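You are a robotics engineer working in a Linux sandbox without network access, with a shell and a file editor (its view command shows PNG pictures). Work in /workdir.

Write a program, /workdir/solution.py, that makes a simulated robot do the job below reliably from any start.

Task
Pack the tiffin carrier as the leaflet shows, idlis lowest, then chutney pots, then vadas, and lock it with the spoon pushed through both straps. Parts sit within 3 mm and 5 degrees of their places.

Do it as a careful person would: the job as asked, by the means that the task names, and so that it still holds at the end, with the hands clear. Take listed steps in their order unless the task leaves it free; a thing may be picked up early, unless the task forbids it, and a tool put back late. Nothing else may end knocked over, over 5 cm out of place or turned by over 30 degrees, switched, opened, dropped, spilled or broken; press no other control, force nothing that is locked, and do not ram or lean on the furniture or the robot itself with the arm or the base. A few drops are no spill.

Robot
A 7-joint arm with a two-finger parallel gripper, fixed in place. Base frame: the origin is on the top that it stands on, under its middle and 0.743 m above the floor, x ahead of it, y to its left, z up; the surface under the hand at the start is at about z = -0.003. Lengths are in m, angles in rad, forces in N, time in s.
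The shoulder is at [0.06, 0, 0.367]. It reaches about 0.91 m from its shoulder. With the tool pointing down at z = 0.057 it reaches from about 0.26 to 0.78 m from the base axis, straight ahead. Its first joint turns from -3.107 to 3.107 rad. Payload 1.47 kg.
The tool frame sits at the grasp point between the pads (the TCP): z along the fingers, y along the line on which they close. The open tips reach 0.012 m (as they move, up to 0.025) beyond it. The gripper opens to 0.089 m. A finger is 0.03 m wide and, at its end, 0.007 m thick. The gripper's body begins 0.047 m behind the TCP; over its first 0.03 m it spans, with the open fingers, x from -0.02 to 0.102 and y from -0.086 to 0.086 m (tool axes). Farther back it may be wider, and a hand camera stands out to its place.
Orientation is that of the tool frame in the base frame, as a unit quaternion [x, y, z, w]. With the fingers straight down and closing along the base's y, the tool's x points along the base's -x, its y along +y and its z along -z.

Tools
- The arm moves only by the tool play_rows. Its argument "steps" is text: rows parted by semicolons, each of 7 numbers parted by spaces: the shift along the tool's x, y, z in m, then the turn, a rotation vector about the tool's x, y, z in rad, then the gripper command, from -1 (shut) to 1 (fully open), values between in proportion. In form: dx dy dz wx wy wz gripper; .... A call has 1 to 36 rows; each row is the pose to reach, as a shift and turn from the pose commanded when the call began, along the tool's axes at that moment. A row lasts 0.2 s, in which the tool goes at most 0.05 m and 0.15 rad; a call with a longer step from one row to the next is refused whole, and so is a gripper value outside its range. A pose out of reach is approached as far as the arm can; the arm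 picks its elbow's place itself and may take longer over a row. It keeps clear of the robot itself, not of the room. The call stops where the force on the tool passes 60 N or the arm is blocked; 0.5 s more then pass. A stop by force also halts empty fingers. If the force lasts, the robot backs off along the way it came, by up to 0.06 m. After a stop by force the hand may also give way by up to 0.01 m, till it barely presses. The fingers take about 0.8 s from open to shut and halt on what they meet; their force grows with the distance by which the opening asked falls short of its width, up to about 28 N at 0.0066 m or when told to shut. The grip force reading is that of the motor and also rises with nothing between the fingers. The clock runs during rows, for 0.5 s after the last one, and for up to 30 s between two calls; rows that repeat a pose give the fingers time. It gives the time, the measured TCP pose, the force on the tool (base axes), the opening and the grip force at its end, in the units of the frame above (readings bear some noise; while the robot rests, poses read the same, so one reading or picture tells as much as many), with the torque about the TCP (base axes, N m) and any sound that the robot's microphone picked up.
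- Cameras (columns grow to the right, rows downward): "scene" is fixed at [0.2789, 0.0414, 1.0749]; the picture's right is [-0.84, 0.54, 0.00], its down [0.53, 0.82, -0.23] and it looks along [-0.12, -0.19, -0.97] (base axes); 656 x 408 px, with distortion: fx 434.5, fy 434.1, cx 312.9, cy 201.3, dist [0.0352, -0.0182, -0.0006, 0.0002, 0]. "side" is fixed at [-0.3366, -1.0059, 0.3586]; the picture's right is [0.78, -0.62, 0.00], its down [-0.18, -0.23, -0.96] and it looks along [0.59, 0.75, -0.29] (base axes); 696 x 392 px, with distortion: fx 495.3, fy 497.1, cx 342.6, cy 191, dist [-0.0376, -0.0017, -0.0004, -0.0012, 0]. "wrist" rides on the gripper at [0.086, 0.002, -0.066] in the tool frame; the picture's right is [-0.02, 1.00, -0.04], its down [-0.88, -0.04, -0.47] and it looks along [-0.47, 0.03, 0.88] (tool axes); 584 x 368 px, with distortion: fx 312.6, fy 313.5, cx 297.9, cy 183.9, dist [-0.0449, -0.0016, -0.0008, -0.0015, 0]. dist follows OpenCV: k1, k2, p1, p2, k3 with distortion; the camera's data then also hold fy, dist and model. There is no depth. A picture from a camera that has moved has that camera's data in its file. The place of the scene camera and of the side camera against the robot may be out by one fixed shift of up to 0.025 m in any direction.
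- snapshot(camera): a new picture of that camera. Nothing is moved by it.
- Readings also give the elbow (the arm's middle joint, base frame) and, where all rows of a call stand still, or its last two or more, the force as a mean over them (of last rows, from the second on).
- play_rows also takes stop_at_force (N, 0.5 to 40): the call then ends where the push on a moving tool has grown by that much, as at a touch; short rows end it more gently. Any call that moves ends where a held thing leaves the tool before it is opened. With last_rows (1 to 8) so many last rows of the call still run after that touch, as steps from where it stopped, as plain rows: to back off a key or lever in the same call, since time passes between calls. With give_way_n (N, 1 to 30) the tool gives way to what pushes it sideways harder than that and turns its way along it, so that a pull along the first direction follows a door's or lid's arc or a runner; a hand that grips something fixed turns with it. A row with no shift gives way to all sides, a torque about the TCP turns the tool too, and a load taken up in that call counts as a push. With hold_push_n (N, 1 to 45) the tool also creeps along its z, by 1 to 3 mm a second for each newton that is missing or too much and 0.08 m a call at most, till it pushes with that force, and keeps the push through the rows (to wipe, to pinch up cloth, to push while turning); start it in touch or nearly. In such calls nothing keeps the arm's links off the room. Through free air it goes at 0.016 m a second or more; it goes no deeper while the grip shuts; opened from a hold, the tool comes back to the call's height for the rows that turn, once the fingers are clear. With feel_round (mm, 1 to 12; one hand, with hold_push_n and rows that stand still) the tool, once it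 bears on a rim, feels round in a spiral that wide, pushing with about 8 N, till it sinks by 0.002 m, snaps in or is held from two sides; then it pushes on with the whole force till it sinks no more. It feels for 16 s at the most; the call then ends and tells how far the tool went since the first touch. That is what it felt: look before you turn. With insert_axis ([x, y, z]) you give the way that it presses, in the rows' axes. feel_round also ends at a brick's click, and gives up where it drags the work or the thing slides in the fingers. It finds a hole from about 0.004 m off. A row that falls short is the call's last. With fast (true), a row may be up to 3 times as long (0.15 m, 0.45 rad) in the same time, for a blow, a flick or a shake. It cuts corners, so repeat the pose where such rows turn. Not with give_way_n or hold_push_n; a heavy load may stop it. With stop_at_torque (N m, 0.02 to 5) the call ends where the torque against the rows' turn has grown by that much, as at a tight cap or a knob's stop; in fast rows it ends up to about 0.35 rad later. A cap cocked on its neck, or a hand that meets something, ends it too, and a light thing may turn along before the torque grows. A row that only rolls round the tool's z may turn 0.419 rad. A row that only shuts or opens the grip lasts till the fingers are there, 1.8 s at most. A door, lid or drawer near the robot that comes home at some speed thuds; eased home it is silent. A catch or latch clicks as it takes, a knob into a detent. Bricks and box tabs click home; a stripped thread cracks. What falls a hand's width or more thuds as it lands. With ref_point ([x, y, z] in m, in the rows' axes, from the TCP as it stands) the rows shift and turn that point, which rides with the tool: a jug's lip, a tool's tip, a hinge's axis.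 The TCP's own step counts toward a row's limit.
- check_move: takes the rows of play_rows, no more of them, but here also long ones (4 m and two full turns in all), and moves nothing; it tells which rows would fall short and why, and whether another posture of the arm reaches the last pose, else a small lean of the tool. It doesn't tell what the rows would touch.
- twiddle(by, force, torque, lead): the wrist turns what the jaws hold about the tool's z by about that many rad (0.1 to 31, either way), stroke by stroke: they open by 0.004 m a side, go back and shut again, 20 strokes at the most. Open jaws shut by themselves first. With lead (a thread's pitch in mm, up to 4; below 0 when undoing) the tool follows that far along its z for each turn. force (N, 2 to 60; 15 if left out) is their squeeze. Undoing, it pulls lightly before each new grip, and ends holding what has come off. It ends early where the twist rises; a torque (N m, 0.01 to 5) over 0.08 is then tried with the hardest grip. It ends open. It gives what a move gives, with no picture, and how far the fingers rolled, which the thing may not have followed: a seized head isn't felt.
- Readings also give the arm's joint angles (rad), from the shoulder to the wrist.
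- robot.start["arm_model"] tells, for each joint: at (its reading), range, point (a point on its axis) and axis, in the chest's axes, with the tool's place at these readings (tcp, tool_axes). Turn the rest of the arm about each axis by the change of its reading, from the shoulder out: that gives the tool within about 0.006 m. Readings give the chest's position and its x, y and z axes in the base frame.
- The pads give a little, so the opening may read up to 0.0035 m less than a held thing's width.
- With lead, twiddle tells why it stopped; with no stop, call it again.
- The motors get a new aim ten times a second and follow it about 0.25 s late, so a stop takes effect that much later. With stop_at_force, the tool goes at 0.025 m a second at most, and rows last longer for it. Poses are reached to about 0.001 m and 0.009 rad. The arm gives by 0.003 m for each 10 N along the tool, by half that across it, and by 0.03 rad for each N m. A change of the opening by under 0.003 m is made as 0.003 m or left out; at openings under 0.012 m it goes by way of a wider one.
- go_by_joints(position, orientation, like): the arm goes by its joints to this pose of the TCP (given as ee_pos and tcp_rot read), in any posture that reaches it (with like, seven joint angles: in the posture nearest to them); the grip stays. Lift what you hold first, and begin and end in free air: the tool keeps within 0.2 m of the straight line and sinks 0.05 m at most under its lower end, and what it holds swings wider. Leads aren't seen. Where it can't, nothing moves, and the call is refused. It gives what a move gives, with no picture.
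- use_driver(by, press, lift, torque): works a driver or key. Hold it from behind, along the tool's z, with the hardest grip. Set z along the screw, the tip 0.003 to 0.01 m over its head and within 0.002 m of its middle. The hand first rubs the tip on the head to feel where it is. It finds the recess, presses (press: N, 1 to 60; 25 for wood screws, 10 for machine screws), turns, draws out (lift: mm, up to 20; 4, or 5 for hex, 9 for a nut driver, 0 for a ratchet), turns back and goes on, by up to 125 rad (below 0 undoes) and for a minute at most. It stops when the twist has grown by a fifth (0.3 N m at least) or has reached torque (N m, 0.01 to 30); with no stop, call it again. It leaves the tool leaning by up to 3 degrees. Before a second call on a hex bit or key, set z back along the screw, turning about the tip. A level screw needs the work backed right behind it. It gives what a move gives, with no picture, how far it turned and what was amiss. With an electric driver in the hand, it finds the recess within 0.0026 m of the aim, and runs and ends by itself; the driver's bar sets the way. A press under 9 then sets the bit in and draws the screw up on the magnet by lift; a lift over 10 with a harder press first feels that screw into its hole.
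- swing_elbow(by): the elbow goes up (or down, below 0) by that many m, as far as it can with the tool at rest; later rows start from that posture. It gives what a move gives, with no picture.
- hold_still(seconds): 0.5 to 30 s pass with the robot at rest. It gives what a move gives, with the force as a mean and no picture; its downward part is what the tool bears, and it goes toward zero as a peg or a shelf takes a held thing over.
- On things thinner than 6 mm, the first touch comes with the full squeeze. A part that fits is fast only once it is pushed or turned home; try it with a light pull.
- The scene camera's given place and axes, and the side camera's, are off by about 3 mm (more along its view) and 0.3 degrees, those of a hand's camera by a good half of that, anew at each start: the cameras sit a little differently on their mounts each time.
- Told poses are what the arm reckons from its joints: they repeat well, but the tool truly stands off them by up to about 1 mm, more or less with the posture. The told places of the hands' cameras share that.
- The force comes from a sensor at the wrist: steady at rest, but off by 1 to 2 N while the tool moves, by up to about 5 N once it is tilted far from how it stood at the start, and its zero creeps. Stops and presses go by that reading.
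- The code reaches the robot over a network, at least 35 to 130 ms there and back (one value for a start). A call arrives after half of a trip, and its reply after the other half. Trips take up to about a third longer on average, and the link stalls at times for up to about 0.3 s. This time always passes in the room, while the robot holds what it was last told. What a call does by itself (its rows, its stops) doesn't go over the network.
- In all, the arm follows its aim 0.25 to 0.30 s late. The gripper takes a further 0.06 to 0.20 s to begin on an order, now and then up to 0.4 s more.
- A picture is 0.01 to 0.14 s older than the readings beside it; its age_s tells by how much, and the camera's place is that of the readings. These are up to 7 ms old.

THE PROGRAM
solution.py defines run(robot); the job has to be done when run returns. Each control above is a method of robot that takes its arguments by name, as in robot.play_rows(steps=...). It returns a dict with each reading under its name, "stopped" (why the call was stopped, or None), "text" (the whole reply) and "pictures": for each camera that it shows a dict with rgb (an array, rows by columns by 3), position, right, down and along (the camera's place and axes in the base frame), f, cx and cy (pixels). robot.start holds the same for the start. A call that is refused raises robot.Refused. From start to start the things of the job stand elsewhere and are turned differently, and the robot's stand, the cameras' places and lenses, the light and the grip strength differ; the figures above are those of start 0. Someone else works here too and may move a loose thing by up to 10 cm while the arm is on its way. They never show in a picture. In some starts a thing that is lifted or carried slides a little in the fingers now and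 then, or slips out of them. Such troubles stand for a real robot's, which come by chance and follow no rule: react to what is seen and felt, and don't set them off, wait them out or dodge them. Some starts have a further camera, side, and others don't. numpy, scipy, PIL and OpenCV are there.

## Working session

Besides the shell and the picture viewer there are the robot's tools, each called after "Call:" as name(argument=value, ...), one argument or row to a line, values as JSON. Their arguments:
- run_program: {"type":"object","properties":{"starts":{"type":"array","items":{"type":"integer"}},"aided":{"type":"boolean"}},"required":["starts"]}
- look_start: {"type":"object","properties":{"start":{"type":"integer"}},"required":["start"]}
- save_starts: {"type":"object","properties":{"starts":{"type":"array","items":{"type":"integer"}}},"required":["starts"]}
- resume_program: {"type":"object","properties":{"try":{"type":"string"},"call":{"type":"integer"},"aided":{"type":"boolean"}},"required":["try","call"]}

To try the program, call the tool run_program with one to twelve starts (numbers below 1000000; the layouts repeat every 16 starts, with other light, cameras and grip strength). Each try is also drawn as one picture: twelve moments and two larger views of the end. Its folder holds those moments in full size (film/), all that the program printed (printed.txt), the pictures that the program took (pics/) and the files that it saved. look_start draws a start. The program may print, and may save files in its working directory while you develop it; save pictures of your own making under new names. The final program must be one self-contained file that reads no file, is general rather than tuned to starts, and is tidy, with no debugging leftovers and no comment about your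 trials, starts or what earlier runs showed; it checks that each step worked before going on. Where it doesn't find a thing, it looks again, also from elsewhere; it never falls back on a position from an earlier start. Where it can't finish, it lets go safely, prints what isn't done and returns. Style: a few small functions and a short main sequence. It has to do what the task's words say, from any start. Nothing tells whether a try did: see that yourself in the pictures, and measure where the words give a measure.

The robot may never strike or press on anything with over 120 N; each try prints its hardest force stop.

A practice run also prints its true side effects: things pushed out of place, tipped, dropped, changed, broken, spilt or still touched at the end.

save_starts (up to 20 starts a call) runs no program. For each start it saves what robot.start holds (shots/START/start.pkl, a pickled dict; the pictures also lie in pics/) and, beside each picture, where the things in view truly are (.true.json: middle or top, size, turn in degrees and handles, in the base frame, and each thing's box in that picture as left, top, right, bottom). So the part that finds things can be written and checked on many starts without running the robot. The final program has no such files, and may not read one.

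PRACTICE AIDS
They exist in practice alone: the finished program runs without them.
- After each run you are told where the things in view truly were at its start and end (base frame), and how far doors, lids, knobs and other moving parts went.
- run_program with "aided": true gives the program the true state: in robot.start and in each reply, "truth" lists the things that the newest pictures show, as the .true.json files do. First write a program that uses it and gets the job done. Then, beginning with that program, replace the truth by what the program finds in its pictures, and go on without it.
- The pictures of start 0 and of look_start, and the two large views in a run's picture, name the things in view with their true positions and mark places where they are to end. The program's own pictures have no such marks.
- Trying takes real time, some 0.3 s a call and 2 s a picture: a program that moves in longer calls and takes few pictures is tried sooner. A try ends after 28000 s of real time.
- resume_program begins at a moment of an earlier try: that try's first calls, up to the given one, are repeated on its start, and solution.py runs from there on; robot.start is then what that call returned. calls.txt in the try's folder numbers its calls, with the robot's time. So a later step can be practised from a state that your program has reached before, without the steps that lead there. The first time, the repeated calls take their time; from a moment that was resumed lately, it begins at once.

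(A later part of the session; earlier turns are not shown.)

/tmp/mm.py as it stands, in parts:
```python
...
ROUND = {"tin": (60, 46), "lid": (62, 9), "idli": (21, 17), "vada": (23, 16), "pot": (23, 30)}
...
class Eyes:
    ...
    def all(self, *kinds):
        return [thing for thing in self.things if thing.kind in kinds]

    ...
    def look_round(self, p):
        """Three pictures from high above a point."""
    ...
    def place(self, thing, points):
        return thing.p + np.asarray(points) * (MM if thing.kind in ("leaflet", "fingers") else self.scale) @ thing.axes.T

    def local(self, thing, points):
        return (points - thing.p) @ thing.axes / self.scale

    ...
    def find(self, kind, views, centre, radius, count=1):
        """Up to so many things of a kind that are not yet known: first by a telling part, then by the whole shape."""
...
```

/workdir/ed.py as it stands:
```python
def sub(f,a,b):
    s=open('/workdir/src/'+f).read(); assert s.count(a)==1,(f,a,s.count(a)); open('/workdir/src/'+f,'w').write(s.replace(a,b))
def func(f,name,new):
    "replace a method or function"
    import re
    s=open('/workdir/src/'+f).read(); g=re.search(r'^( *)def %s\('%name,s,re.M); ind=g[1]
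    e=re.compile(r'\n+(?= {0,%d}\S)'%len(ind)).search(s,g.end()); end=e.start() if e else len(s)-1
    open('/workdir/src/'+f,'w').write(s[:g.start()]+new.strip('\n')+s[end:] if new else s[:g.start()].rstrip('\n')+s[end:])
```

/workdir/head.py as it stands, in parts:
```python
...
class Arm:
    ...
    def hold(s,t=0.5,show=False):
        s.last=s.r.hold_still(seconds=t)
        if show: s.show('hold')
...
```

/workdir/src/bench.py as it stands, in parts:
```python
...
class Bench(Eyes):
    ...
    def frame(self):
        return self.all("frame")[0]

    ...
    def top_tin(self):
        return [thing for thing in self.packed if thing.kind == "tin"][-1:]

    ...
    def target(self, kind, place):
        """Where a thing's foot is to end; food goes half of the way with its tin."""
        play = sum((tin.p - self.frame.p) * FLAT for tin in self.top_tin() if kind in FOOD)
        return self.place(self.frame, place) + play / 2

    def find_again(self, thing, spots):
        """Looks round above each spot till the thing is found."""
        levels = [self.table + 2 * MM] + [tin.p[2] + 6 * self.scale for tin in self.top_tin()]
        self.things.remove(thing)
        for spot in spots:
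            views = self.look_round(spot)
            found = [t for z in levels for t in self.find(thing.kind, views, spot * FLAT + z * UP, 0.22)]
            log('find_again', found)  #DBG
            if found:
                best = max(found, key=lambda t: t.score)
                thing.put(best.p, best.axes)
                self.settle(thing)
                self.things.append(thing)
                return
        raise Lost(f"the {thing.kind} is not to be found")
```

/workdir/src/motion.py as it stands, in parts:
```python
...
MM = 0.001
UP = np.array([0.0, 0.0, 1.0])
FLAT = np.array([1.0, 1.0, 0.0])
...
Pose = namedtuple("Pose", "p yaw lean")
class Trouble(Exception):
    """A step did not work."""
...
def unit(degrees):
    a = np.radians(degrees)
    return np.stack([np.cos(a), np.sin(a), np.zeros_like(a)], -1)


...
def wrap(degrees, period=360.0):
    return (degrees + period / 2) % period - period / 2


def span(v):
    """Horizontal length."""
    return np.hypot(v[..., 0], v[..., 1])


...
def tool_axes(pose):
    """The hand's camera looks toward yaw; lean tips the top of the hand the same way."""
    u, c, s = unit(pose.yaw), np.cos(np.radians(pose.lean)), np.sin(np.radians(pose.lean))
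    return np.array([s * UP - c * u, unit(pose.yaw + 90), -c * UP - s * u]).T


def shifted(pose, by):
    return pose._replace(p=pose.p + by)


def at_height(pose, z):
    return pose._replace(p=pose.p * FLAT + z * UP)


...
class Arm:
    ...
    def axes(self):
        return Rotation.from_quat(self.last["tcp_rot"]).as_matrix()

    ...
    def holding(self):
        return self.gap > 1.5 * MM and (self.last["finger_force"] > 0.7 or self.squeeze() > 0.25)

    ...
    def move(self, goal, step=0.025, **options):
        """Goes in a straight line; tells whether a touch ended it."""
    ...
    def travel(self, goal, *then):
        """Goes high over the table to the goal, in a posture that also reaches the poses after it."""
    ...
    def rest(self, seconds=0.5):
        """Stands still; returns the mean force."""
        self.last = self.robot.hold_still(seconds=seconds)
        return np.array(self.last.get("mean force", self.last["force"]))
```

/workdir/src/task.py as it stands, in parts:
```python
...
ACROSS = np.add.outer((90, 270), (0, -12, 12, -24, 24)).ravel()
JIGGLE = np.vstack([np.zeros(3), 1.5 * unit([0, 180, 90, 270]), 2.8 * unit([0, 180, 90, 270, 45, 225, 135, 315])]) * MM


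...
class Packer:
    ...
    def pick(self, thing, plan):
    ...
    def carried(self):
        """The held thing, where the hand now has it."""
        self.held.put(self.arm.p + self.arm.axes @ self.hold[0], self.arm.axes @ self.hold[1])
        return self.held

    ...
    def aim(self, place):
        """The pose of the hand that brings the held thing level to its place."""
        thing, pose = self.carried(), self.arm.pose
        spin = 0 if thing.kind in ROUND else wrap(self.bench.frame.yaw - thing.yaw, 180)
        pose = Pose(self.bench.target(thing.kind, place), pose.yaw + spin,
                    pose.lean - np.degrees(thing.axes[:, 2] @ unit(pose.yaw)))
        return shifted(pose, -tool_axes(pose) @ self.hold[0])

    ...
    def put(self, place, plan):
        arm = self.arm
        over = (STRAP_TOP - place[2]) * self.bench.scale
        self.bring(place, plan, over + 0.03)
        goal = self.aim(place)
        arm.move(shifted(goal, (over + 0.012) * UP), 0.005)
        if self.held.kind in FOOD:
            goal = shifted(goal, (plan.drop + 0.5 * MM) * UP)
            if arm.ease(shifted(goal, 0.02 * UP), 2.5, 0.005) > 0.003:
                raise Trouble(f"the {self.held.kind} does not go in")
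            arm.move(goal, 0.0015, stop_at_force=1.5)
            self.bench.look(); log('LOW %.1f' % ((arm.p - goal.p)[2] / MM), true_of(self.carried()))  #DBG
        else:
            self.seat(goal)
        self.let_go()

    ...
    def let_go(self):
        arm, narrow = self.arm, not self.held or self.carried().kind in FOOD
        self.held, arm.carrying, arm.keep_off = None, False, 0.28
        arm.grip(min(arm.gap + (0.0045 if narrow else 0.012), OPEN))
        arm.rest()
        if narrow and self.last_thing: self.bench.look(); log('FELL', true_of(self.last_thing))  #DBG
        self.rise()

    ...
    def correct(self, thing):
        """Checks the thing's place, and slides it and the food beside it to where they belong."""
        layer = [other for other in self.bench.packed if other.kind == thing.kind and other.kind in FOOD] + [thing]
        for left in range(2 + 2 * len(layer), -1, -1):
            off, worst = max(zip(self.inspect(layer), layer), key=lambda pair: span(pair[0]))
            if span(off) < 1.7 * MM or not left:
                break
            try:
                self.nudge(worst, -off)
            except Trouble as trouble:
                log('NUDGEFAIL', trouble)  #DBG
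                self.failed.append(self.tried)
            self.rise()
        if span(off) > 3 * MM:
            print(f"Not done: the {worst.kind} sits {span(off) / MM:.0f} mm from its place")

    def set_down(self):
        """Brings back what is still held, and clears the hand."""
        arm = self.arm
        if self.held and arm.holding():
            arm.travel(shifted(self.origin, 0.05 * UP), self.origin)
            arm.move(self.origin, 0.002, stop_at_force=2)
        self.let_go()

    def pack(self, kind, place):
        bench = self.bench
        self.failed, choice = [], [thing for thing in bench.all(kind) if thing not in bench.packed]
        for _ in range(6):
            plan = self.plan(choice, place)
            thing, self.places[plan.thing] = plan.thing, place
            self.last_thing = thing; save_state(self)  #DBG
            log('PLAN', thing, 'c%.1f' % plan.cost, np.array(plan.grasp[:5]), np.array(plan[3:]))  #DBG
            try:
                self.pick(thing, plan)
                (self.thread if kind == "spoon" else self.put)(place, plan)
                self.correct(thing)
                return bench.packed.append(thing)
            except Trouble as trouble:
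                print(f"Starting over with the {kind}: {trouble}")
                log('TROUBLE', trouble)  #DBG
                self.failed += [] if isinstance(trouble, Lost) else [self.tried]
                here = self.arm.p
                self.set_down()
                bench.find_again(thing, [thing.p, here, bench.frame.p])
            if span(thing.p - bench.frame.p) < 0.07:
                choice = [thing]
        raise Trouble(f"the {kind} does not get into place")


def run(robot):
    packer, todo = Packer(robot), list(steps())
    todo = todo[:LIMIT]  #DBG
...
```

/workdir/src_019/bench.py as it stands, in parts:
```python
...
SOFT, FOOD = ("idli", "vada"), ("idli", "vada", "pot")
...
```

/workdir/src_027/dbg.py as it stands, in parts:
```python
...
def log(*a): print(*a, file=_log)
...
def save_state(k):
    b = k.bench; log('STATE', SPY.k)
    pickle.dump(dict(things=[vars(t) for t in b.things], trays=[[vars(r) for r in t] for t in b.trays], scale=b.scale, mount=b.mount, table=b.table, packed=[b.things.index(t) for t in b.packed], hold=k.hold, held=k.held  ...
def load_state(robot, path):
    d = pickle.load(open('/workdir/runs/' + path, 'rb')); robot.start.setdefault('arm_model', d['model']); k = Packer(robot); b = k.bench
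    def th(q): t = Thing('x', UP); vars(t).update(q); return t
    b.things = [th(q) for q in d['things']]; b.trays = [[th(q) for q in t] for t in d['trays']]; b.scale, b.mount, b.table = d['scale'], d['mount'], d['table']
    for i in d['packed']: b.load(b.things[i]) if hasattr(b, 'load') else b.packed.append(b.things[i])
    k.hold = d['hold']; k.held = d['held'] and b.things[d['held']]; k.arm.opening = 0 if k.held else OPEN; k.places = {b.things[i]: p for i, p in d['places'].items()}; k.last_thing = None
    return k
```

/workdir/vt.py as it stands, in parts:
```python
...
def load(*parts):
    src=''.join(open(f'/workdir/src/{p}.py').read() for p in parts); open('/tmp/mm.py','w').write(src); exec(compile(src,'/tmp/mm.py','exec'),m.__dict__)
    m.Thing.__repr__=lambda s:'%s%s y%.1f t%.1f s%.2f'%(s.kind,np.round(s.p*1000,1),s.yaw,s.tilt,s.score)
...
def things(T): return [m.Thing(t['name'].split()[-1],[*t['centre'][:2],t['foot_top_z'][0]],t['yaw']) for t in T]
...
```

```bash
cd /workdir && for r in 033_start11 033_start6 029_start10 027_start12; do echo == $r; awk '/^PLAN lid/{f=1} /^PLAN spoon/{f=0} f' runs/$r/log.txt | grep -E "^(PLAN|seat|RESULT|track (lid|handle)|SLID|NUDGE|TROUBLE)" | cut -c1-150; done; cat src/exp.py
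```

```text
== 033_start11
PLAN lid[207.4 500.    1.1] y-0.0 t0.0 s0.33 c0.2 [-0.      0.      0.0131  0.      0.0322] [250.      0.014  60.      0.   ]
track lid[207.5 498.2   0.9] y-0.0 t0.0 s0.43 by [ 0.2 -1.8 -0.2] ERR [ 0.5 -0.8 -0.1] tilt0 was0.28 +0
track lid[207.5 498.    0.7] y-0.0 t0.0 s0.42 by [ 0.  -0.2 -0.2] ERR [ 0.5 -1.  -0.3] tilt0 was0.40 +0
track lid[294.9  90.9 203.7] y-50.4 t0.4 s0.49 by [-0.7 -0.1  0.4] ERR [-1.1 -0.1 -0.3] tilt0 was0.37 +0
seat 2.1549692934037243 1.0999999999999999
seat 2.2549692934037413 0.050000000000000044
track lid[295.3  92.9 121.9] y-50.4 t0.0 s0.43 by [1.1 0.6 0.2] ERR [ 0.3 -0.1 -2.1] tilt0 was0.29 +0
RESULT lid seen [0.3 1.4 0.2] 1.4 TRUE [0.  2.  2.3] 3.0 tilt0
PLAN handle[ 205.6 -208.1    1.1] y87.9 t0.0 s0.53 c0.5 [-0.      0.      0.0283  0.      0.0141] [0.    0.014 0.    0.   ]
track handle[ 205.5 -207.3    1.1] y88.1 t0.0 s0.53 by [-0.1  0.8  0. ] ERR [-0.5  0.7  0.1] tilt0 dyaw0.1 was0.43 +0
track handle[ 205.4 -207.5    1.1] y88.1 t0.0 s0.50 by [-0.1 -0.3 -0. ] ERR [-0.6  0.5  0.1] tilt0 dyaw0.1 was0.48 +0
track handle[297.   89.4 203. ] y139.1 t0.6 s0.46 by [ 0.4 -0.6 -1.3] ERR [-0.  -0.6 -1. ] tilt0 dyaw0.1 was0.35 +0
track handle[296.8  89.9 202.9] y139.3 t0.4 s0.44 by [ 0.6 -0.4 -0.9] ERR [-0.2 -0.1 -0.1] tilt0 dyaw0.3 was0.33 +0
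seat 3.1270700797301485 1.1800000000000002
seat 3.1270700797301485 1.1600000000000001
seat 3.727070079730138 -0.55
seat 3.027070079730132 1.59
seat 3.627070079730149 0.1200000000000001
track handle[294.9  93.1 149.9] y139.7 t0.0 s0.52 by [-1.2 -0.1  0. ] ERR [-1.1  1.1 -2.1] tilt0 dyaw-0.3 was0.28 +0
RESULT handle seen [-0.4  2.   0. ] 2.1 TRUE [0.  1.  2.1] 2.4 tilt0
NUDGE handle [ 0.4 -2.  -0. ]
track handle[295.7  90.  149.9] y139.6 t0.0 s0.51 by [ 0.8 -3.1  0. ] ERR [-0.3 -0.  -2.1] tilt0 dyaw-0.4 was0.26 +0
RESULT handle seen [-0. -1.  0.] 1.0 TRUE [ 0.  -1.   2.1] 2.4 tilt0
== 033_start6
PLAN lid[207.7  12.9  -2. ] y0.0 t0.0 s0.51 c2.3 [  0.0016   0.       0.0162 -15.       0.0308] [180.      0.014 300.      0.   ]
track lid[206.8  13.   -2. ] y0.0 t0.0 s0.45 by [-0.9  0.1 -0. ] ERR [-1.2 -0.  -0. ] tilt0 was0.35 +0
track lid[206.7  13.   -2. ] y0.0 t0.0 s0.42 by [-0.1 -0.   0. ] ERR [-1.3 -0.  -0. ] tilt0 was0.42 +0
track lid[ 298.7 -344.8  192.4] y-58.0 t0.8 s0.49 by [-0.1 -0.2 -0.1] ERR [-1.3  1.2  0.4] tilt0 was0.45 +0
seat 2.2811900905503055 -0.16000000000000014
track lid[ 300.3 -346.8  113.2] y-58.0 t0.0 s0.50 by [ 0.6 -1.2  0. ] ERR [-0.7  0.2 -0.8] tilt0 was0.35 +0
RESULT lid seen [ 0.6 -1.6  0. ] 1.7 TRUE [ 1.  -2.   0.3] 2.3 tilt0
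PLAN handle[  -9.  -659.8   -6. ] y97.3 t0.0 s0.61 c0.1 [-0.      0.      0.0265  0.      0.0135] [0.    0.014 0.    0.   ]
track handle[  -8.9 -658.7   -6. ] y97.6 t0.0 s0.65 by [0.1 1.1 0. ] ERR [-0.9  1.3  0. ] tilt0 dyaw-0.4 was0.51 +0
track handle[  -8.8 -658.8   -6. ] y97.6 t0.0 s0.60 by [ 0.1 -0.1  0. ] ERR [-0.8  1.2  0. ] tilt0 dyaw-0.4 was0.61 +0
track handle[ 299.2 -345.9  193. ] y-178.5 t0.6 s0.40 by [ 0.1  0.1 -0.2] ERR [-0.8  0.1  0. ] tilt0 dyaw-0.5 was0.35 +0
seat 2.2550384727575423 -0.07999999999999985
track handle[ 299.9 -345.4  140.1] y-178.3 t0.0 s0.51 by [-0.  -0.4 -0. ] ERR [-1.1 -0.4 -0.9] tilt0 dyaw-0.3 was0.46 +0
RESULT handle seen [ 0.5 -0.2 -0. ] 0.6 TRUE [1.  0.  0.2] 1.0 tilt0
== 029_start10
PLAN lid[363.3  -9.   -1.9] y-0.0 t0.0 s0.50 c0.0 [-0.      0.      0.0124  0.      0.0306] [180.      0.014  40.      0.   ]
track lid[362.5  -9.5  -2. ] y-0.0 t0.0 s0.54 by [-0.8 -0.5 -0.1] ERR [-1.5 -0.5 -1. ] tilt0 was0.42 +0 spun0
track lid[362.3  -9.4  -2. ] y-0.0 t0.0 s0.53 by [-0.2  0.1 -0. ] ERR [-1.7 -0.4 -1. ] tilt0 was0.46 +0 spun0
track lid[ 375.6 -278.5  192.8] y-36.6 t0.8 s0.49 by [-0.1 -0.1  0.5] ERR [-1.4  0.5  0.8] tilt0 was0.37 +0 spun0
seat -0.15529722687182557
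track lid[ 377.7 -277.2  112.6] y-36.7 t0.0 s0.53 by [ 0.6 -1.2 -0.1] ERR [-0.3 -0.2 -0.4] tilt0 was0.34 +0 spun0
RESULT lid seen [-0.2 -0.3 -0.1] 0.4 TRUE [ 1.  -1.  -0.3] 1.5 tilt0
PLAN handle[ 179.5 -546.5   -5.9] y84.7 t0.0 s0.54 c0.1 [-0.      0.      0.0262  0.      0.0134] [0.    0.014 0.    0.   ]
track handle[ 179.6 -545.6   -5.8] y84.7 t0.0 s0.64 by [0.1 1.  0. ] ERR [-0.4  0.4 -0.8] tilt0 dyaw-0.3 was0.54 +0 spun0
track handle[ 179.5 -545.5   -5.8] y84.8 t0.0 s0.59 by [-0.   0.1  0. ] ERR [-0.5  0.5 -0.8] tilt0 dyaw-0.2 was0.58 +0 spun0
track handle[ 377.5 -276.8  191.7] y104.6 t0.3 s0.43 by [-0.7  0.5 -0.7] ERR [-1.5  0.2 -1.3] tilt0 dyaw-0.4 was0.29 +0 spun0
seat -0.24725358980437484
track handle[ 377.  -277.5  139.6] y102.9 t0.0 s0.51 by [-0.8 -0.8  0. ] ERR [-1.  -0.5 -0.4] tilt0 dyaw-0.1 was0.28 +0 spun0
RESULT handle seen [-0.7 -0.8  0. ] 1.0 TRUE [ 1.  -1.  -0.1] 1.4 tilt0
== 027_start12
PLAN lid[409.4  82.4   1.8] y-0.0 t0.0 s0.42 c0.0 [-0.      0.      0.0126  0.      0.0311] [190.      0.014  50.      0.   ]
track lid[409.   82.3   1.6] y-0.0 t0.0 s0.42 by [-0.4 -0.1 -0.1] ERR [ 0.   0.3 -0.4] tilt0 was0.40 +0
track lid[408.7  82.3   1.5] y-0.0 t0.0 s0.44 by [-0.3 -0.  -0.1] ERR [-0.3  0.3 -0.5] tilt0 was0.39 +0
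track lid[352.7 298.  198.3] y34.6 t0.4 s0.55 by [ 0.3 -1.   0.7] ERR [-0.3 -1.   0.3] tilt0 was0.25 +0
SLID
seat 2.360969065169527
seat 2.060969065169532
track lid[351.9 300.  118.5] y34.6 t0.0 s0.49 by [0.5 1.3 0.2] ERR [ 0.9 -0.  -1.5] tilt0 was0.33 +0
RESULT lid seen [-0.3  1.9  0.2] 1.9 TRUE [-1.   2.   1.5] 2.7 tilt0
PLAN handle[257.4 574.5   1.8] y91.1 t0.0 s0.49 c0.1 [-0.      0.      0.0268  0.      0.0136] [180.      0.014   0.      0.   ]
track handle[257.3 573.3   1.8] y91.2 t0.0 s0.43 by [-0.  -1.2  0. ] ERR [ 0.3 -0.7 -0.2] tilt0 dyaw0.2 was0.38 +0
track handle[257.5 573.3   1.8] y91.2 t0.0 s0.38 by [ 0.1 -0.  -0. ] ERR [ 0.5 -0.7 -0.2] tilt0 dyaw0.2 was0.36 +0
track handle[352.4 297.8 198.1] y-5.9 t0.1 s0.34 by [ 0.4 -0.1 -0.1] ERR [-0.6 -0.2 -0.9] tilt0 dyaw-0.9 was0.34 +0
seat -0.41333191237663547
track handle[352.  297.7 145.5] y-5.3 t0.0 s0.49 by [ 1.  -0.3  0. ] ERR [ 0.  -0.3 -0.5] tilt0 dyaw-0.3 was0.44 +0
RESULT handle seen [-0.7  0.2  0. ] 0.7 TRUE [0.  0.  0.3] 0.3 tilt0


def run(robot):
    k = load_state(robot, '033_start37/state127.pkl'); arm = k.arm; arm.opening = 0; h = arm.pose
    for y in range(-3, 4):
        o = []
        for x in range(-3, 4):
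            arm.move(at_height(arm.pose, h.p[2] + .005)); arm.move(shifted(h, np.array([x, y, 4]) * MM), .001)
            arm.move(shifted(h, np.array([x, y, -4]) * MM), .001, stop_at_force=3); f = arm.rest(); o.append('%+.1f,%+.1f:%+.1f/%.0f' % (*((arm.p - h.p) / MM), f[2] + 1))
        print(*o)
```

```bash
cd /workdir && cat runs/035_start6/printed.txt; python3 - <<'E'
import pickle,glob
for r in ['033_start11','033_start6','027_start12']:
    f=sorted(glob.glob(f'runs/{r}/s[0-9]*.pkl'))[-1]
    c=pickle.load(open(f,'rb'))
    for q in c['truth']:
        if q['name'].split()[-1] in('frame','tin','lid','handle'): print(r,q['name'],q['centre'],q['foot_top_z'],q['size'],q['tilt'],q['yaw'])
E
```

```text
-2.9,-3.1:+2.3/1 -1.9,-3.4:+2.1/1 -0.9,-3.3:+1.4/1 +0.4,-2.8:+1.4/1 +1.2,-3.2:+1.3/1 +1.9,-3.2:+1.4/1 +2.7,-3.2:+1.4/0
-2.3,-2.1:+1.7/1 -1.6,-1.7:+0.3/0 -0.7,-2.3:+0.4/0 +0.6,-2.2:+0.3/1 +1.0,-2.0:+0.6/1 +2.4,-2.1:+1.2/1 +2.4,-2.3:+1.2/1
-2.4,-0.2:-1.0/-1 -1.5,-1.3:-3.5/2 -0.3,-1.4:+0.3/-0 -0.4,-1.3:-0.1/0 +0.5,-0.8:+0.2/-1 +1.9,-1.2:+0.7/-1 +3.0,-0.6:+0.5/-0
-2.2,-0.4:+1.5/0 -2.1,-0.1:-3.5/2 -0.3,-0.2:-3.2/0 +0.2,-0.7:-3.6/0 +0.7,-0.4:+0.9/-1 +2.1,+0.4:+1.3/-0 +3.3,-0.4:+1.8/-1
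-2.7,+0.3:+1.7/-1 -1.5,+1.2:-3.6/2 -0.6,+0.6:-3.6/0 -0.4,+1.0:-3.4/0 +1.3,+0.4:+1.0/-1 +1.9,+1.0:+0.6/-1 +3.5,+0.9:+0.3/-0
-2.2,+1.8:+2.4/-0 -1.4,+1.7:+0.5/0 -0.8,+1.8:-3.7/-0 -0.1,+2.2:-3.4/-0 +1.0,+2.2:-3.7/-1 +2.1,+1.8:+0.4/-1 +3.0,+2.1:+0.5/0
-2.6,+2.8:+2.3/-0 -1.4,+2.4:+0.1/-1 -0.6,+2.8:-3.4/0 -0.5,+2.6:-3.3/-0 +0.5,+3.1:-3.3/-0 +2.1,+2.1:+0.9/-0 +3.7,+3.1:+1.1/-1
033_start11 tiffin frame [0.296, 0.091, 0.085] [-0.003, 0.173] [0.136, 0.136, 0.176] 0 140.0
033_start11 tiffin tin [0.295, 0.09, 0.024] [0.001, 0.047] [0.123, 0.123, 0.046] 0 -80.0
033_start11 tiffin tin [0.296, 0.09, 0.064] [0.041, 0.088] [0.123, 0.123, 0.046] 0 72.0
033_start11 tiffin tin [0.297, 0.091, 0.105] [0.082, 0.128] [0.123, 0.123, 0.046] 0 8.0
033_start11 tiffin lid [0.297, 0.091, 0.138] [0.124, 0.153] [0.125, 0.125, 0.028] 0 -135.0
033_start11 tiffin handle [0.296, 0.09, 0.178] [0.15, 0.205] [0.149, 0.033, 0.049] 2 140.0
033_start6 tiffin frame [0.3, -0.345, 0.079] [-0.006, 0.163] [0.13, 0.13, 0.169] 0 -178.0
033_start6 tiffin tin [0.3, -0.346, 0.059] [0.037, 0.081] [0.118, 0.118, 0.044] 0 148.0
033_start6 tiffin tin [0.3, -0.346, 0.097] [0.075, 0.12] [0.118, 0.118, 0.044] 0 50.0
033_start6 tiffin tin [0.3, -0.346, 0.02] [-0.002, 0.042] [0.118, 0.118, 0.044] 0 143.0
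033_start6 tiffin lid [0.301, -0.347, 0.127] [0.114, 0.141] [0.12, 0.12, 0.027] 0 76.0
033_start6 tiffin handle [0.301, -0.345, 0.164] [0.141, 0.188] [0.143, 0.031, 0.047] 0 2.0
027_start12 tiffin frame [0.352, 0.298, 0.083] [-0.002, 0.168] [0.131, 0.131, 0.17] 0 174.0
027_start12 tiffin tin [0.352, 0.299, 0.063] [0.041, 0.086] [0.119, 0.119, 0.045] 0 -66.0
027_start12 tiffin tin [0.352, 0.3, 0.102] [0.08, 0.124] [0.119, 0.119, 0.045] 0 45.0
027_start12 tiffin tin [0.352, 0.298, 0.024] [0.002, 0.047] [0.119, 0.119, 0.045] 0 -156.0
027_start12 tiffin lid [0.352, 0.3, 0.132] [0.119, 0.146] [0.12, 0.12, 0.027] 0 -119.0
027_start12 tiffin handle [0.352, 0.298, 0.169] [0.146, 0.193] [0.144, 0.031, 0.048] 0 -5.0
```

```bash
cd /workdir && python3 - <<'E'
import pickle,glob
for r in ['033_start11','027_start12','029_start10','033_start6']:
  print(r); last=None
  for f in sorted(glob.glob(f'runs/{r}/s[0-9]*.pkl'))[-22:]:
    c=pickle.load(open(f,'rb'))
    T=[q for q in c['truth'] if q['name'].endswith('tin')]; L=[q for q in c['truth'] if q['name'].endswith('lid')]
    V=[q for q in c['truth'] if q['name'].endswith('vada')]
    if T and L and .1<L[0]['centre'][2]<.16:
        t=max(T,key=lambda q:q['centre'][2]); l=L[0]
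        s=(t['centre'],t['foot_top_z'],t['yaw'],l['centre'],l['foot_top_z'],l['yaw'],l['tilt'],[v['foot_top_z'][1] for v in V])
        if s!=last: print(c['call'],*s)
        last=s
E
grep -n "^seat" -B8 -A8 runs/033_start11/log.txt | awk '/lid/||1' | sed -n '/2.1549/,+0p' | head; n=$(grep -n "seat 2.1549" runs/033_start11/log.txt | cut -d: -f1); sed -n "$((n-6)),$((n+14))p" runs/033_start11/log.txt | cut -c1-170
```

```text
033_start11
974 [0.295, 0.092, 0.105] [0.082, 0.128] 7.0 [0.295, 0.093, 0.139] [0.124, 0.153] -135.0 0 [0.108, 0.108, 0.108]
1058 [0.297, 0.091, 0.105] [0.082, 0.128] 8.0 [0.297, 0.092, 0.139] [0.124, 0.153] -135.0 0 [0.108, 0.108, 0.108]
1081 [0.297, 0.091, 0.105] [0.082, 0.128] 8.0 [0.297, 0.091, 0.138] [0.124, 0.153] -135.0 0 [0.108, 0.108, 0.108]
027_start12
914 [0.352, 0.299, 0.102] [0.08, 0.124] 45.0 [0.351, 0.3, 0.134] [0.12, 0.148] -119.0 0 [0.105, 0.105, 0.105]
949 [0.352, 0.3, 0.102] [0.08, 0.124] 45.0 [0.352, 0.3, 0.132] [0.119, 0.146] -119.0 0 [0.105, 0.105, 0.105]
029_start10
946 [0.377, -0.277, 0.097] [0.075, 0.119] -144.0 [0.378, -0.277, 0.127] [0.113, 0.14] 112.0 0 [0.1, 0.1, 0.1]
1061 [0.378, -0.277, 0.097] [0.075, 0.119] -145.0 [0.379, -0.277, 0.127] [0.113, 0.14] 112.0 0 [0.1, 0.1, 0.1]
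1074 [0.378, -0.279, 0.097] [0.075, 0.119] -144.0 [0.379, -0.279, 0.127] [0.113, 0.14] 112.0 0 [0.1, 0.1, 0.1]
1081 [0.378, -0.281, 0.097] [0.075, 0.119] -143.0 [0.379, -0.281, 0.127] [0.113, 0.14] 113.0 0 [0.1, 0.1, 0.1]
1088 [0.38, -0.28, 0.097] [0.075, 0.119] -146.0 [0.381, -0.28, 0.127] [0.113, 0.14] 110.0 0 [0.1, 0.1, 0.1]
033_start6
825 [0.3, -0.346, 0.097] [0.075, 0.12] 50.0 [0.301, -0.347, 0.127] [0.114, 0.141] 76.0 0 [0.1, 0.1, 0.1]
1332:seat 2.1549692934037243 1.0999999999999999
   #952 play 4 t1331 [295.8  91.5 222.4] y-160.5 l0.2 r0.0 F [0.4, -0.8, -1.1] M [0.14, 0.07, -0.02] g32.0/28.4 q [ 1.  -0.8 -0.7  2.9 -0.6  1.   0.5] 
   #953 hold  t1332 [295.7  91.5 222.6] y-160.5 l0.2 r0.0 F [0.41, -0.79, -1.21] M [0.15, 0.08, -0.02] g32.0/27.9 
   #954 play 1 t1333 [295.7  91.5 222.5] y-160.5 l0.2 r0.0 F [0.4, -0.8, -1.1] M [0.14, 0.08, -0.02] g32.0/27.7 q [ 1.  -0.8 -0.7  2.9 -0.6  1.   0.5] 
   #955 play 13 stop_at=3 t1336 [294.7  91.9 172. ] y-160.5 l0.2 r0.0 F [0.3, -1.0, -1.1] M [0.16, 0.06, -0.02] g32.0/27.9 q [ 1.  -0.6 -0.8  3.  -0.7  0.8  0.5] 
   #956 play 9 stop_at=3 t1339 [295.2  91.1 161.6] y-160.5 l0.2 r0.0 F [0.5, -0.8, -0.2] M [0.14, 0.06, 0.0] g32.0/27.8 q [ 1.  -0.6 -0.8  3.  -0.7  0.7  0.5] stopped in 
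   #957 hold  t1340 [295.2  91.1 161.6] y-160.5 l0.2 r0.0 F [0.72, -0.68, -0.11] M [0.13, 0.05, -0.02] g32.0/27.6 
seat 2.1549692934037243 1.0999999999999999
   #958 hold  t1341 [295.1  91.1 161.6] y-160.5 l0.2 r0.0 F [0.77, -0.65, -0.07] M [0.14, 0.06, -0.02] g32.0/27.9 
   #959 play 1 t1342 [294.9  91.1 167.1] y-160.5 l0.2 r0.0 F [0.2, -0.7, -1.1] M [0.12, 0.03, -0.03] g32.0/28.5 q [ 1.  -0.6 -0.8  3.  -0.7  0.7  0.5] 
   #960 play 1 t1342 [294.3  92.4 167.1] y-160.5 l0.2 r0.0 F [0.3, -0.7, -1.3] M [0.12, 0.04, -0.02] g32.0/27.6 q [ 1.  -0.6 -0.8  3.  -0.7  0.7  0.5] 
   #961 play 5 stop_at=3 t1344 [294.2  92.3 161.7] y-160.5 l0.2 r0.0 F [0.4, -1.4, -1.0] M [0.1, 0.07, -0.04] g32.0/28.3 q [ 1.  -0.6 -0.8  3.  -0.7  0.7  0.5] 
   #962 hold  t1345 [294.3  92.4 161.8] y-160.5 l0.2 r0.0 F [0.25, -1.32, -1.16] M [0.08, 0.07, -0.03] g32.0/27.8 
seat 2.2549692934037413 0.050000000000000044
   #963 hold  t1346 [294.4  92.4 161.9] y-160.5 l0.2 r0.0 F [0.19, -1.25, -1.08] M [0.09, 0.06, -0.03] g32.0/28.1 
   #964 play 1 t1347 [294.4  92.4 161.9] y-160.5 l0.2 r0.0 F [0.29, -0.81, -0.36] M [0.13, 0.06, -0.03] g43.9/0.1 q [ 1.  -0.6 -0.8  3.  -0.7  0.7  0.5] 
   #965 hold  t1348 [294.4  92.4 161.8] y-160.5 l0.2 r0.0 F [0.32, -0.66, -0.11] M [0.13, 0.07, -0.02] g43.9/0.0 
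   #966 play 4 t1349 [294.   92.5 191.7] y-160.5 l0.2 r0.0 F [0.3, -0.8, -0.3] M [0.14, 0.06, -0.03] g43.9/0.1 q [ 1.  -0.7 -0.8  2.9 -0.6  0.9  0.5] 
   #967 play 3 t1351 [294.3  92.7 250.5] y-160.7 l0.4 r-0.1 F [0.2, -1.0, 0.3] M [0.17, 0.03, -0.02] g43.9/0.0 q [ 1.  -0.9 -0.6  2.8 -0.5  1.1  0.5] 
   #968 play 1 t1352 [294.4  92.7 250.3] y-160.7 l0.2 r0.0 F [0.29, -0.79, -0.31] M [0.14, 0.06, -0.02] g88.8/0.1 q [ 1.  -0.9 -0.6  2.8 -0.5  1.1  0.5] 
   pose c0.2 294 [ 0.055   0.      0.2602 18.      0.089 ]
   #969 play 4 t1353 [320.9 103.4 329.6] y-160.7 l0.2 r0.0 F [0.1, -0.6, -0.4] M [0.1, 0.01, -0.01] g88.8/0.1 q [ 1.1 -0.8 -0.6  2.6 -0.4  1.3  0.5] 
```

```bash
cd /workdir && ls runs/033_start11/state* | tail -4; cat > src/exp.py <<'E'


def run(robot):
    import glob
    k = load_state(robot, '033_start11/' + sorted(glob.glob('/workdir/runs/033_start11/state9*'))[0].split('/')[-1]); arm = k.arm; arm.opening = 0; h = arm.pose
    h = Pose(np.array([.295, .0915, .1595]), h.yaw, 0)
    for dy in (0, 4, 8, 12, 16, 20, 24, 28):
        g = h._replace(yaw=h.yaw + dy); o = []
        arm.move(shifted(g, .008 * UP), .002); free = arm.rest()
        for z in (4, 3, 2, 1, 0, -1):
            arm.move(shifted(g, z * MM * UP)); f = arm.rest() - free; o.append('%+.1f:%.1f' % ((arm.p - g.p)[2] / MM, f[2]))
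            if f[2] > 6: break
        print(dy, *o, np.round(f, 1), np.round((arm.p - g.p) / MM, 1))
E
./mk task.py exp.py dbg.py
```

```text
runs/033_start11/state796.pkl
runs/033_start11/state867.pkl
runs/033_start11/state929.pkl
runs/033_start11/state974.pkl
```

Call:
resume_program(
  try="033_start11",
  call=955,
  aided=true,
)

```text
start 11: the program ran to its end; ended at 1441 s after 112 calls; force stops 0; side effects: tiffin lid is still touched; picture: runs/036_start11/film.png
truly, at the start (base frame, m): tiffin frame middle [0.295, 0.092, 0.085], turned 140.0 degrees; tiffin tin middle [0.359, 0.344, 0.024], turned -1.0 degrees; tiffin tin middle [0.21, 0.348, 0.024], turned 171.0 degrees; tiffin tin middle [0.362, 0.497, 0.024], turned 74.0 degrees; tiffin lid middle [0.207, 0.499, 0.015], turned -85.0 degrees; idli middle [0.258, -0.305, 0.011], turned -105.0 degrees; idli middle [0.383, -0.184, 0.011], turned 110.0 degrees; idli middle [0.266, -0.134, 0.011], turned -64.0 degrees; idli middle [0.407, -0.243, 0.011], turned -98.0 degrees; chutney pot middle [0.406, -0.117, 0.016], turned 121.0 degrees; chutney pot middle [0.258, -0.21, 0.016], turned 79.0 degrees; chutney pot middle [0.386, -0.318, 0.016], turned 112.0 degrees; vada middle [0.321, -0.15, 0.011], turned -13.0 degrees; vada middle [0.329, -0.212, 0.011], turned 119.0 degrees; vada middle [0.324, -0.273, 0.011], turned 158.0 degrees; tiffin handle middle [0.206, -0.208, 0.026], turned 88.0 degrees
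truly, at the end (base frame, m): tiffin frame middle [0.295, 0.092, 0.085], turned 140.0 degrees; tiffin tin middle [0.295, 0.093, 0.024], turned -82.0 degrees; tiffin tin middle [0.21, 0.348, 0.024], turned 171.0 degrees; tiffin tin middle [0.345, 0.451, 0.024], turned 74.0 degrees; tiffin lid middle [0.296, 0.091, 0.125], turned -106.0 degrees; idli middle [0.275, -0.289, 0.011], turned -97.0 degrees; idli middle [0.286, 0.056, 0.017], turned 39.0 degrees; idli middle [0.294, 0.131, 0.017], turned -139.0 degrees; idli middle [0.329, 0.108, 0.017], turned -91.0 degrees; chutney pot middle [0.32, 0.071, 0.03], turned 89.0 degrees; chutney pot middle [0.315, 0.122, 0.042], turned 169.0 degrees; chutney pot middle [0.261, 0.093, 0.022], turned 140.0 degrees; vada middle [0.285, 0.051, 0.05], turned -20.0 degrees; vada middle [0.315, 0.114, 0.068], turned -147.0 degrees; vada middle [0.264, 0.098, 0.047], turned -164.0 degrees; tiffin handle middle [0.205, -0.208, 0.026], turned 88.0 degrees
0 +4.2:-0.1 +3.1:-0.1 +1.6:-0.1 +1.6:-0.2 +0.0:-0.2 -1.5:-0.0 [ 0.  0. -0.] [-0.5 -0.1 -1.5]
4 +4.3:0.1 +3.2:0.1 +1.9:0.1 +1.2:0.2 -0.5:0.3 -0.8:0.3 [-0.1  0.1  0.3] [ 0.6  0.1 -0.8]
8 +3.9:0.2 +2.7:0.1 +2.2:-0.0 +1.1:0.0 -0.2:0.1 -0.6:0.1 [0.2 0.  0.1] [-0.2  0.7 -0.6]
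12 +4.1:0.1 +2.8:0.1 +2.1:0.1 +0.8:0.0 +0.4:0.2 -1.1:0.1 [0.  0.1 0.1] [ 0.1 -0.6 -1.1]
16 +4.3:0.2 +3.2:0.0 +1.9:0.1 +0.4:-0.0 +0.4:0.0 -0.9:-0.0 [-0.2 -0.  -0. ] [-0.3 -0.4 -0.9]
20 +4.0:-0.0 +2.8:-0.0 +2.6:-0.1 +0.8:0.1 -0.7:0.0 -0.8:-0.1 [-0.3  0.2 -0.1] [ 0.  -0.8 -0.8]
24 +3.6:0.0 +3.5:0.0 +1.8:0.1 +0.7:0.0 +0.4:0.1 -1.2:0.0 [-0. -0.  0.] [ 0.2 -0.1 -1.2]
28 +4.3:0.1 +3.1:0.2 +2.0:0.3 +0.8:0.3 +0.5:0.3 -1.5:0.3 [0.1 0.2 0.3] [ 0.3 -0.2 -1.5]
```

```bash
cd /workdir && cp -r src src_036 && cat > e1.py <<'E'
from ed import *
T='src/task.py'; B='src/bench.py'
sub(T,'''JIGGLE = np.vstack([np.zeros(3), 1.5 * unit([0, 180, 90, 270]), 2.8 * unit([0, 180, 90, 270, 45, 225, 135, 315])]) * MM
''','''JIGGLE = np.vstack([np.zeros(3), 1.5 * unit([0, 180, 90, 270]), 2.6 * unit([45, 225, 135, 315, 0, 180, 90, 270])])
SEATS = {  # the height over its seat to which a part is lowered, that under which it counts as in, the push it may meet
    "tin": (2, 3.2, 0.7), "lid": (-1, 1, 20), "handle": (1, 6, 20)}
''')
func(T,'aim','''    def aim(self, place, spin=0):
        """The pose of the hand that brings the held thing level to its place."""
        thing, pose = self.carried(), self.arm.pose
        spin = spin if thing.kind in ROUND else wrap(self.bench.frame.yaw - thing.yaw, 180)
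        pose = Pose(self.bench.target(thing.kind, place), pose.yaw + spin,
                    pose.lean - np.degrees(thing.axes[:, 2] @ unit(pose.yaw)))
        return shifted(pose, -tool_axes(pose) @ self.hold[0])
''')
func(T,'seat','''    def lower(self, place, spin=0):
        """Lowers the held part toward its seat till it bears; returns how far above the seat it ends."""
        arm, low = self.arm, SEATS[self.held.kind][0]
        goal = self.aim(place + low * UP, spin)
        arm.move(at_height(arm.pose, max(arm.p[2] + 0.005, goal.p[2] + 0.009)))
        arm.move(at_height(goal, arm.p[2]))
        if arm.p[2] < goal.p[2] + 0.03 or not arm.move(shifted(goal, 0.01 * UP), 0.004, stop_at_force=3):
            arm.move(goal, 0.0012, stop_at_force=3 if low > 0 else 5)
        return (arm.p[2] - goal.p[2]) / MM + low

    def seat(self, place):
        """Sets the held part on the one below; where it catches, tries a little to each side."""
        arm, bench, kind, stops = self.arm, self.bench, self.held.kind, []
        places = place + JIGGLE + sum(bench.local(bench.frame, tin.p) * FLAT for tin in bench.top_tin() if kind in ROUND) * 0.7
        free, (_, high, push) = arm.rest()[2], SEATS[kind]
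        for spot in places:
            stops.append(self.lower(spot, 5 * (kind == "lid" and 0 < len(stops) < 5)))
            log('seat %.1f' % stops[-1], np.round(arm.rest() - free * UP, 1))  #DBG
            if stops[-1] < high and arm.rest()[2] - free < push:
                return
        if min(stops) > 9 or self.lower(places[np.argmin(stops)]) > 9:
            raise Trouble(f"the {kind} does not seat")
''')
sub(T,'self.seat(goal)','self.seat(place)')
sub(T,'if span(off) < 1.7 * MM or not left','if span(off) < (1.7 if thing.kind in FOOD else 1.4) * MM or not left')
func(T,'set_down','''    def set_down(self):
        """Brings back what is still held, and clears the hand."""
        arm = self.arm
        with contextlib.suppress(Lost):
            if self.held and arm.holding():
                arm.travel(shifted(self.origin, 0.05 * UP), self.origin)
                arm.move(self.origin, 0.002, stop_at_force=2)
        self.let_go()
''')
func(T,'pack','''    def pack(self, kind, place):
        """Brings one thing of this kind to its place; after trouble, finds it again and goes on from there."""
        bench, off = self.bench, np.inf
        self.failed, choice = [], [thing for thing in bench.all(kind) if thing not in bench.packed]
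        for _ in range(6):
            plan = self.plan(choice, place)
            thing, self.places[plan.thing] = plan.thing, place
            self.last_thing = thing; save_state(self)  #DBG
            log('PLAN', thing, 'c%.1f' % plan.cost, np.array(plan.grasp[:5]), np.array(plan[3:]))  #DBG
            try:
                if off > 0.008:
                    self.pick(thing, plan)
                    (self.thread if kind == "spoon" else self.put)(place, plan)
                self.correct(thing)
                return bench.packed.append(thing)
            except Trouble as trouble:
                print(f"Starting over with the {kind}: {trouble}")
                log('TROUBLE', trouble)  #DBG
                self.failed += [] if isinstance(trouble, Lost) else [self.tried]
                here = self.arm.p
                self.set_down()
                bench.find_again(thing, here, bench.target(kind, place))
            off = np.linalg.norm(thing.p - bench.target(kind, place))
            if span(thing.p - bench.frame.p) < 0.07:
                choice = [thing]
        raise Trouble(f"the {kind} does not get into place")
''')
sub(B,'''    def find_again(self, thing, spots):
        """Looks round above each spot till the thing is found."""
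        levels = [self.table + 2 * MM] + [tin.p[2] + 6 * self.scale for tin in self.top_tin()]
        self.things.remove(thing)
        for spot in spots:
            views = self.look_round(spot)
            found = [t for z in levels for t in self.find(thing.kind, views, spot * FLAT + z * UP, 0.22)]
''','''    def find_again(self, thing, hand, goal):
        """Looks round above where a thing was, where the hand was and where it belongs, till it is found."""
        self.things.remove(thing)
        for spot in (thing.p, hand, goal):
            views = self.look_round(spot)
            found = self.find(thing.kind, views, spot * FLAT + (self.table + 2 * MM) * UP, 0.22)
            found += self.find(thing.kind, views, goal, 0.045)
''')
E
python3 e1.py && cat > fin <<'E'
#!/usr/bin/env python3
# fin RUN: true errors of all parts at the last aided picture
import sys,glob,pickle,numpy as np,re
L=(("idli",33,(45,135,225,315)),("pot",31,(30,150,270)),("vada",31,(30,150,270)))
u=lambda a:np.array([np.cos(np.radians(a)),np.sin(np.radians(a)),0])
for d in sorted(glob.glob(f'/workdir/runs/{sys.argv[1]}*'),key=lambda s:int(s.split('start')[1])):
    T=None
    for f in sorted(glob.glob(d+'/s[0-9]*.pkl'))[::-1]:
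        T=pickle.load(open(f,'rb'))['truth']
        if T and any('frame' in q['name'] for q in T): break
    if not T: continue
    F=[q for q in T if 'frame' in q['name']][0]; s=F['size'][2]/175; o=np.array([*F['centre'][:2],F['foot_top_z'][0]]); best=None
    for y in (F['yaw'],F['yaw']+180):
        P=[]
        for i,(k,r,A) in enumerate(L): P+=[('tin',np.array([0,0,4+40*i]))]+[(k,r*u(a+y)+[0,0,10+40*i]) for a in A]
        P+=[('lid',np.array([0,0,124])),('handle',np.array([0,0,152]))]; R=[]
        for k,p in P:
            c=[(np.linalg.norm(np.array(q['centre'])-[0,0,q['size'][2]/2]-o-p*s)*1000,q['tilt']) for q in T if q['name'].endswith(k)]
            R.append((k[0],*min(c,default=(99,0))))
        if not best or sum(r[1] for r in R)<sum(r[1] for r in best): best=R
    print(d.split('start')[1]+':',*['%s%.1f%s'%(k,e,'t%d'%t if t>1 else '') if e<60 else k+'-' for k,e,t in best])
E
chmod +x fin; ./fin 033; ./mk task.py dbg.py
```

```text
Traceback (most recent call last):
  File "/workdir/e1.py", line 3, in <module>
    sub(T,'''JIGGLE = np.vstack([np.zeros(3), 1.5 * unit([0, 180, 90, 270]), 2.8 * unit([0, 180, 90, 270, 45, 225, 135, 315])]) * MM
    ~~~^^^^^^^^^^^^^^^^^^^^^^^^^^^^^^^^^^^^^^^^^^^^^^^^^^^^^^^^^^^^^^^^^^^^^^^^^^^^^^^^^^^^^^^^^^^^^^^^^^^^^^^^^^^^^^^^^^^^^^^^^^^^^
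  File "/workdir/ed.py", line 2, in sub
    s=open('/workdir/src/'+f).read(); assert s.count(a)==1,(f,a,s.count(a)); open('/workdir/src/'+f,'w').write(s.replace(a,b))
      ~~~~^^^^^^^^^^^^^^^^^^^
FileNotFoundError: [Errno 2] No such file or directory: '/workdir/src/src/task.py'
chmod: cannot access 'fin': No such file or directory
bash: ./fin: No such file or directory
```

```bash
cd /workdir && sed -i "s#T='src/task.py'; B='src/bench.py'#T='task.py'; B='bench.py'#" e1.py && python3 e1.py; cat > fin <<'E'
#!/usr/bin/env python3
# fin RUN: true errors of all parts at the last aided picture
import sys,glob,pickle,numpy as np,re
L=(("idli",33,(45,135,225,315)),("pot",31,(30,150,270)),("vada",31,(30,150,270)))
u=lambda a:np.array([np.cos(np.radians(a)),np.sin(np.radians(a)),0])
for d in sorted(glob.glob(f'/workdir/runs/{sys.argv[1]}*'),key=lambda s:int(s.split('start')[1])):
    T=None
    for f in sorted(glob.glob(d+'/s[0-9]*.pkl'))[::-1]:
        T=pickle.load(open(f,'rb'))['truth']
        if T and any('frame' in q['name'] for q in T): break
    if not T: continue
    F=[q for q in T if 'frame' in q['name']][0]; s=F['size'][2]/175; o=np.array([*F['centre'][:2],F['foot_top_z'][0]]); best=None
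    for y in (F['yaw'],F['yaw']+180):
        P=[]
        for i,(k,r,A) in enumerate(L): P+=[('tin',np.array([0,0,4+40*i]))]+[(k,r*u(a+y)+[0,0,10+40*i]) for a in A]
        P+=[('lid',np.array([0,0,124])),('handle',np.array([0,0,152]))]; R=[]
        for k,p in P:
            c=[(np.linalg.norm(np.array(q['centre'])-[0,0,q['size'][2]/2]-o-p*s)*1000,q['tilt']) for q in T if q['name'].endswith(k)]
            R.append((k[0],*min(c,default=(99,0))))
        if not best or sum(r[1] for r in R)<sum(r[1] for r in best): best=R
    print(d.split('start')[1]+':',*['%s%.1f%s'%(k,e,'t%d'%t if t>1 else '') if e<60 else k+'-' for k,e,t in best])
E
chmod +x fin; ./fin 033; ./mk task.py dbg.py; grep -n "def put" -A18 src/task.py
```

```text
6: t1.0 i1.0 i1.5 i0.4 i0.8 t1.1 p0.7 p1.1 p0.9 t1.0 v1.4 v1.2 v1.5 l2.2 h1.0
11: t1.4 i2.1 i2.1 i1.4 i2.3 t1.0 p2.5 p1.0 p2.8 t1.1 v1.0 v0.7 v2.0 l2.5 h3.8t2
14: t1.4 i1.6 i1.8 i1.1 i1.2 t2.2 p3.2 p2.2 p1.9 t3.1 v2.5 v2.2 v1.8 l- h-
37: t0.2 i0.7 i1.0 i1.3 i0.7 t42.5 p- p- p- t- v- v- v- l- h-
252:    def put(self, place, plan):
253-        arm = self.arm
254-        over = (STRAP_TOP - place[2]) * self.bench.scale
255-        self.bring(place, plan, over + 0.03)
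256-        goal = self.aim(place)
257-        arm.move(shifted(goal, (over + 0.012) * UP), 0.005)
258-        if self.held.kind in FOOD:
259-            goal = shifted(goal, (plan.drop + 0.5 * MM) * UP)
260-            if arm.ease(shifted(goal, 0.02 * UP), 2.5, 0.005) > 0.003:
261-                raise Trouble(f"the {self.held.kind} does not go in")
262-            arm.move(goal, 0.0015, stop_at_force=1.5)
263-            self.bench.look(); log('LOW %.1f' % ((arm.p - goal.p)[2] / MM), true_of(self.carried()))  #DBG
264-        else:
265-            self.seat(place)
266-        self.let_go()
267-
268-    def amend_hold(self, bowl, tip):
269-        """Notes that the two ends of the held spoon are off by so much, in its own axes."""
270-        spoon, bend = self.carried(), Rotation.from_rotvec(np.cross(unit(0), tip - bowl) / TIP[0])
```

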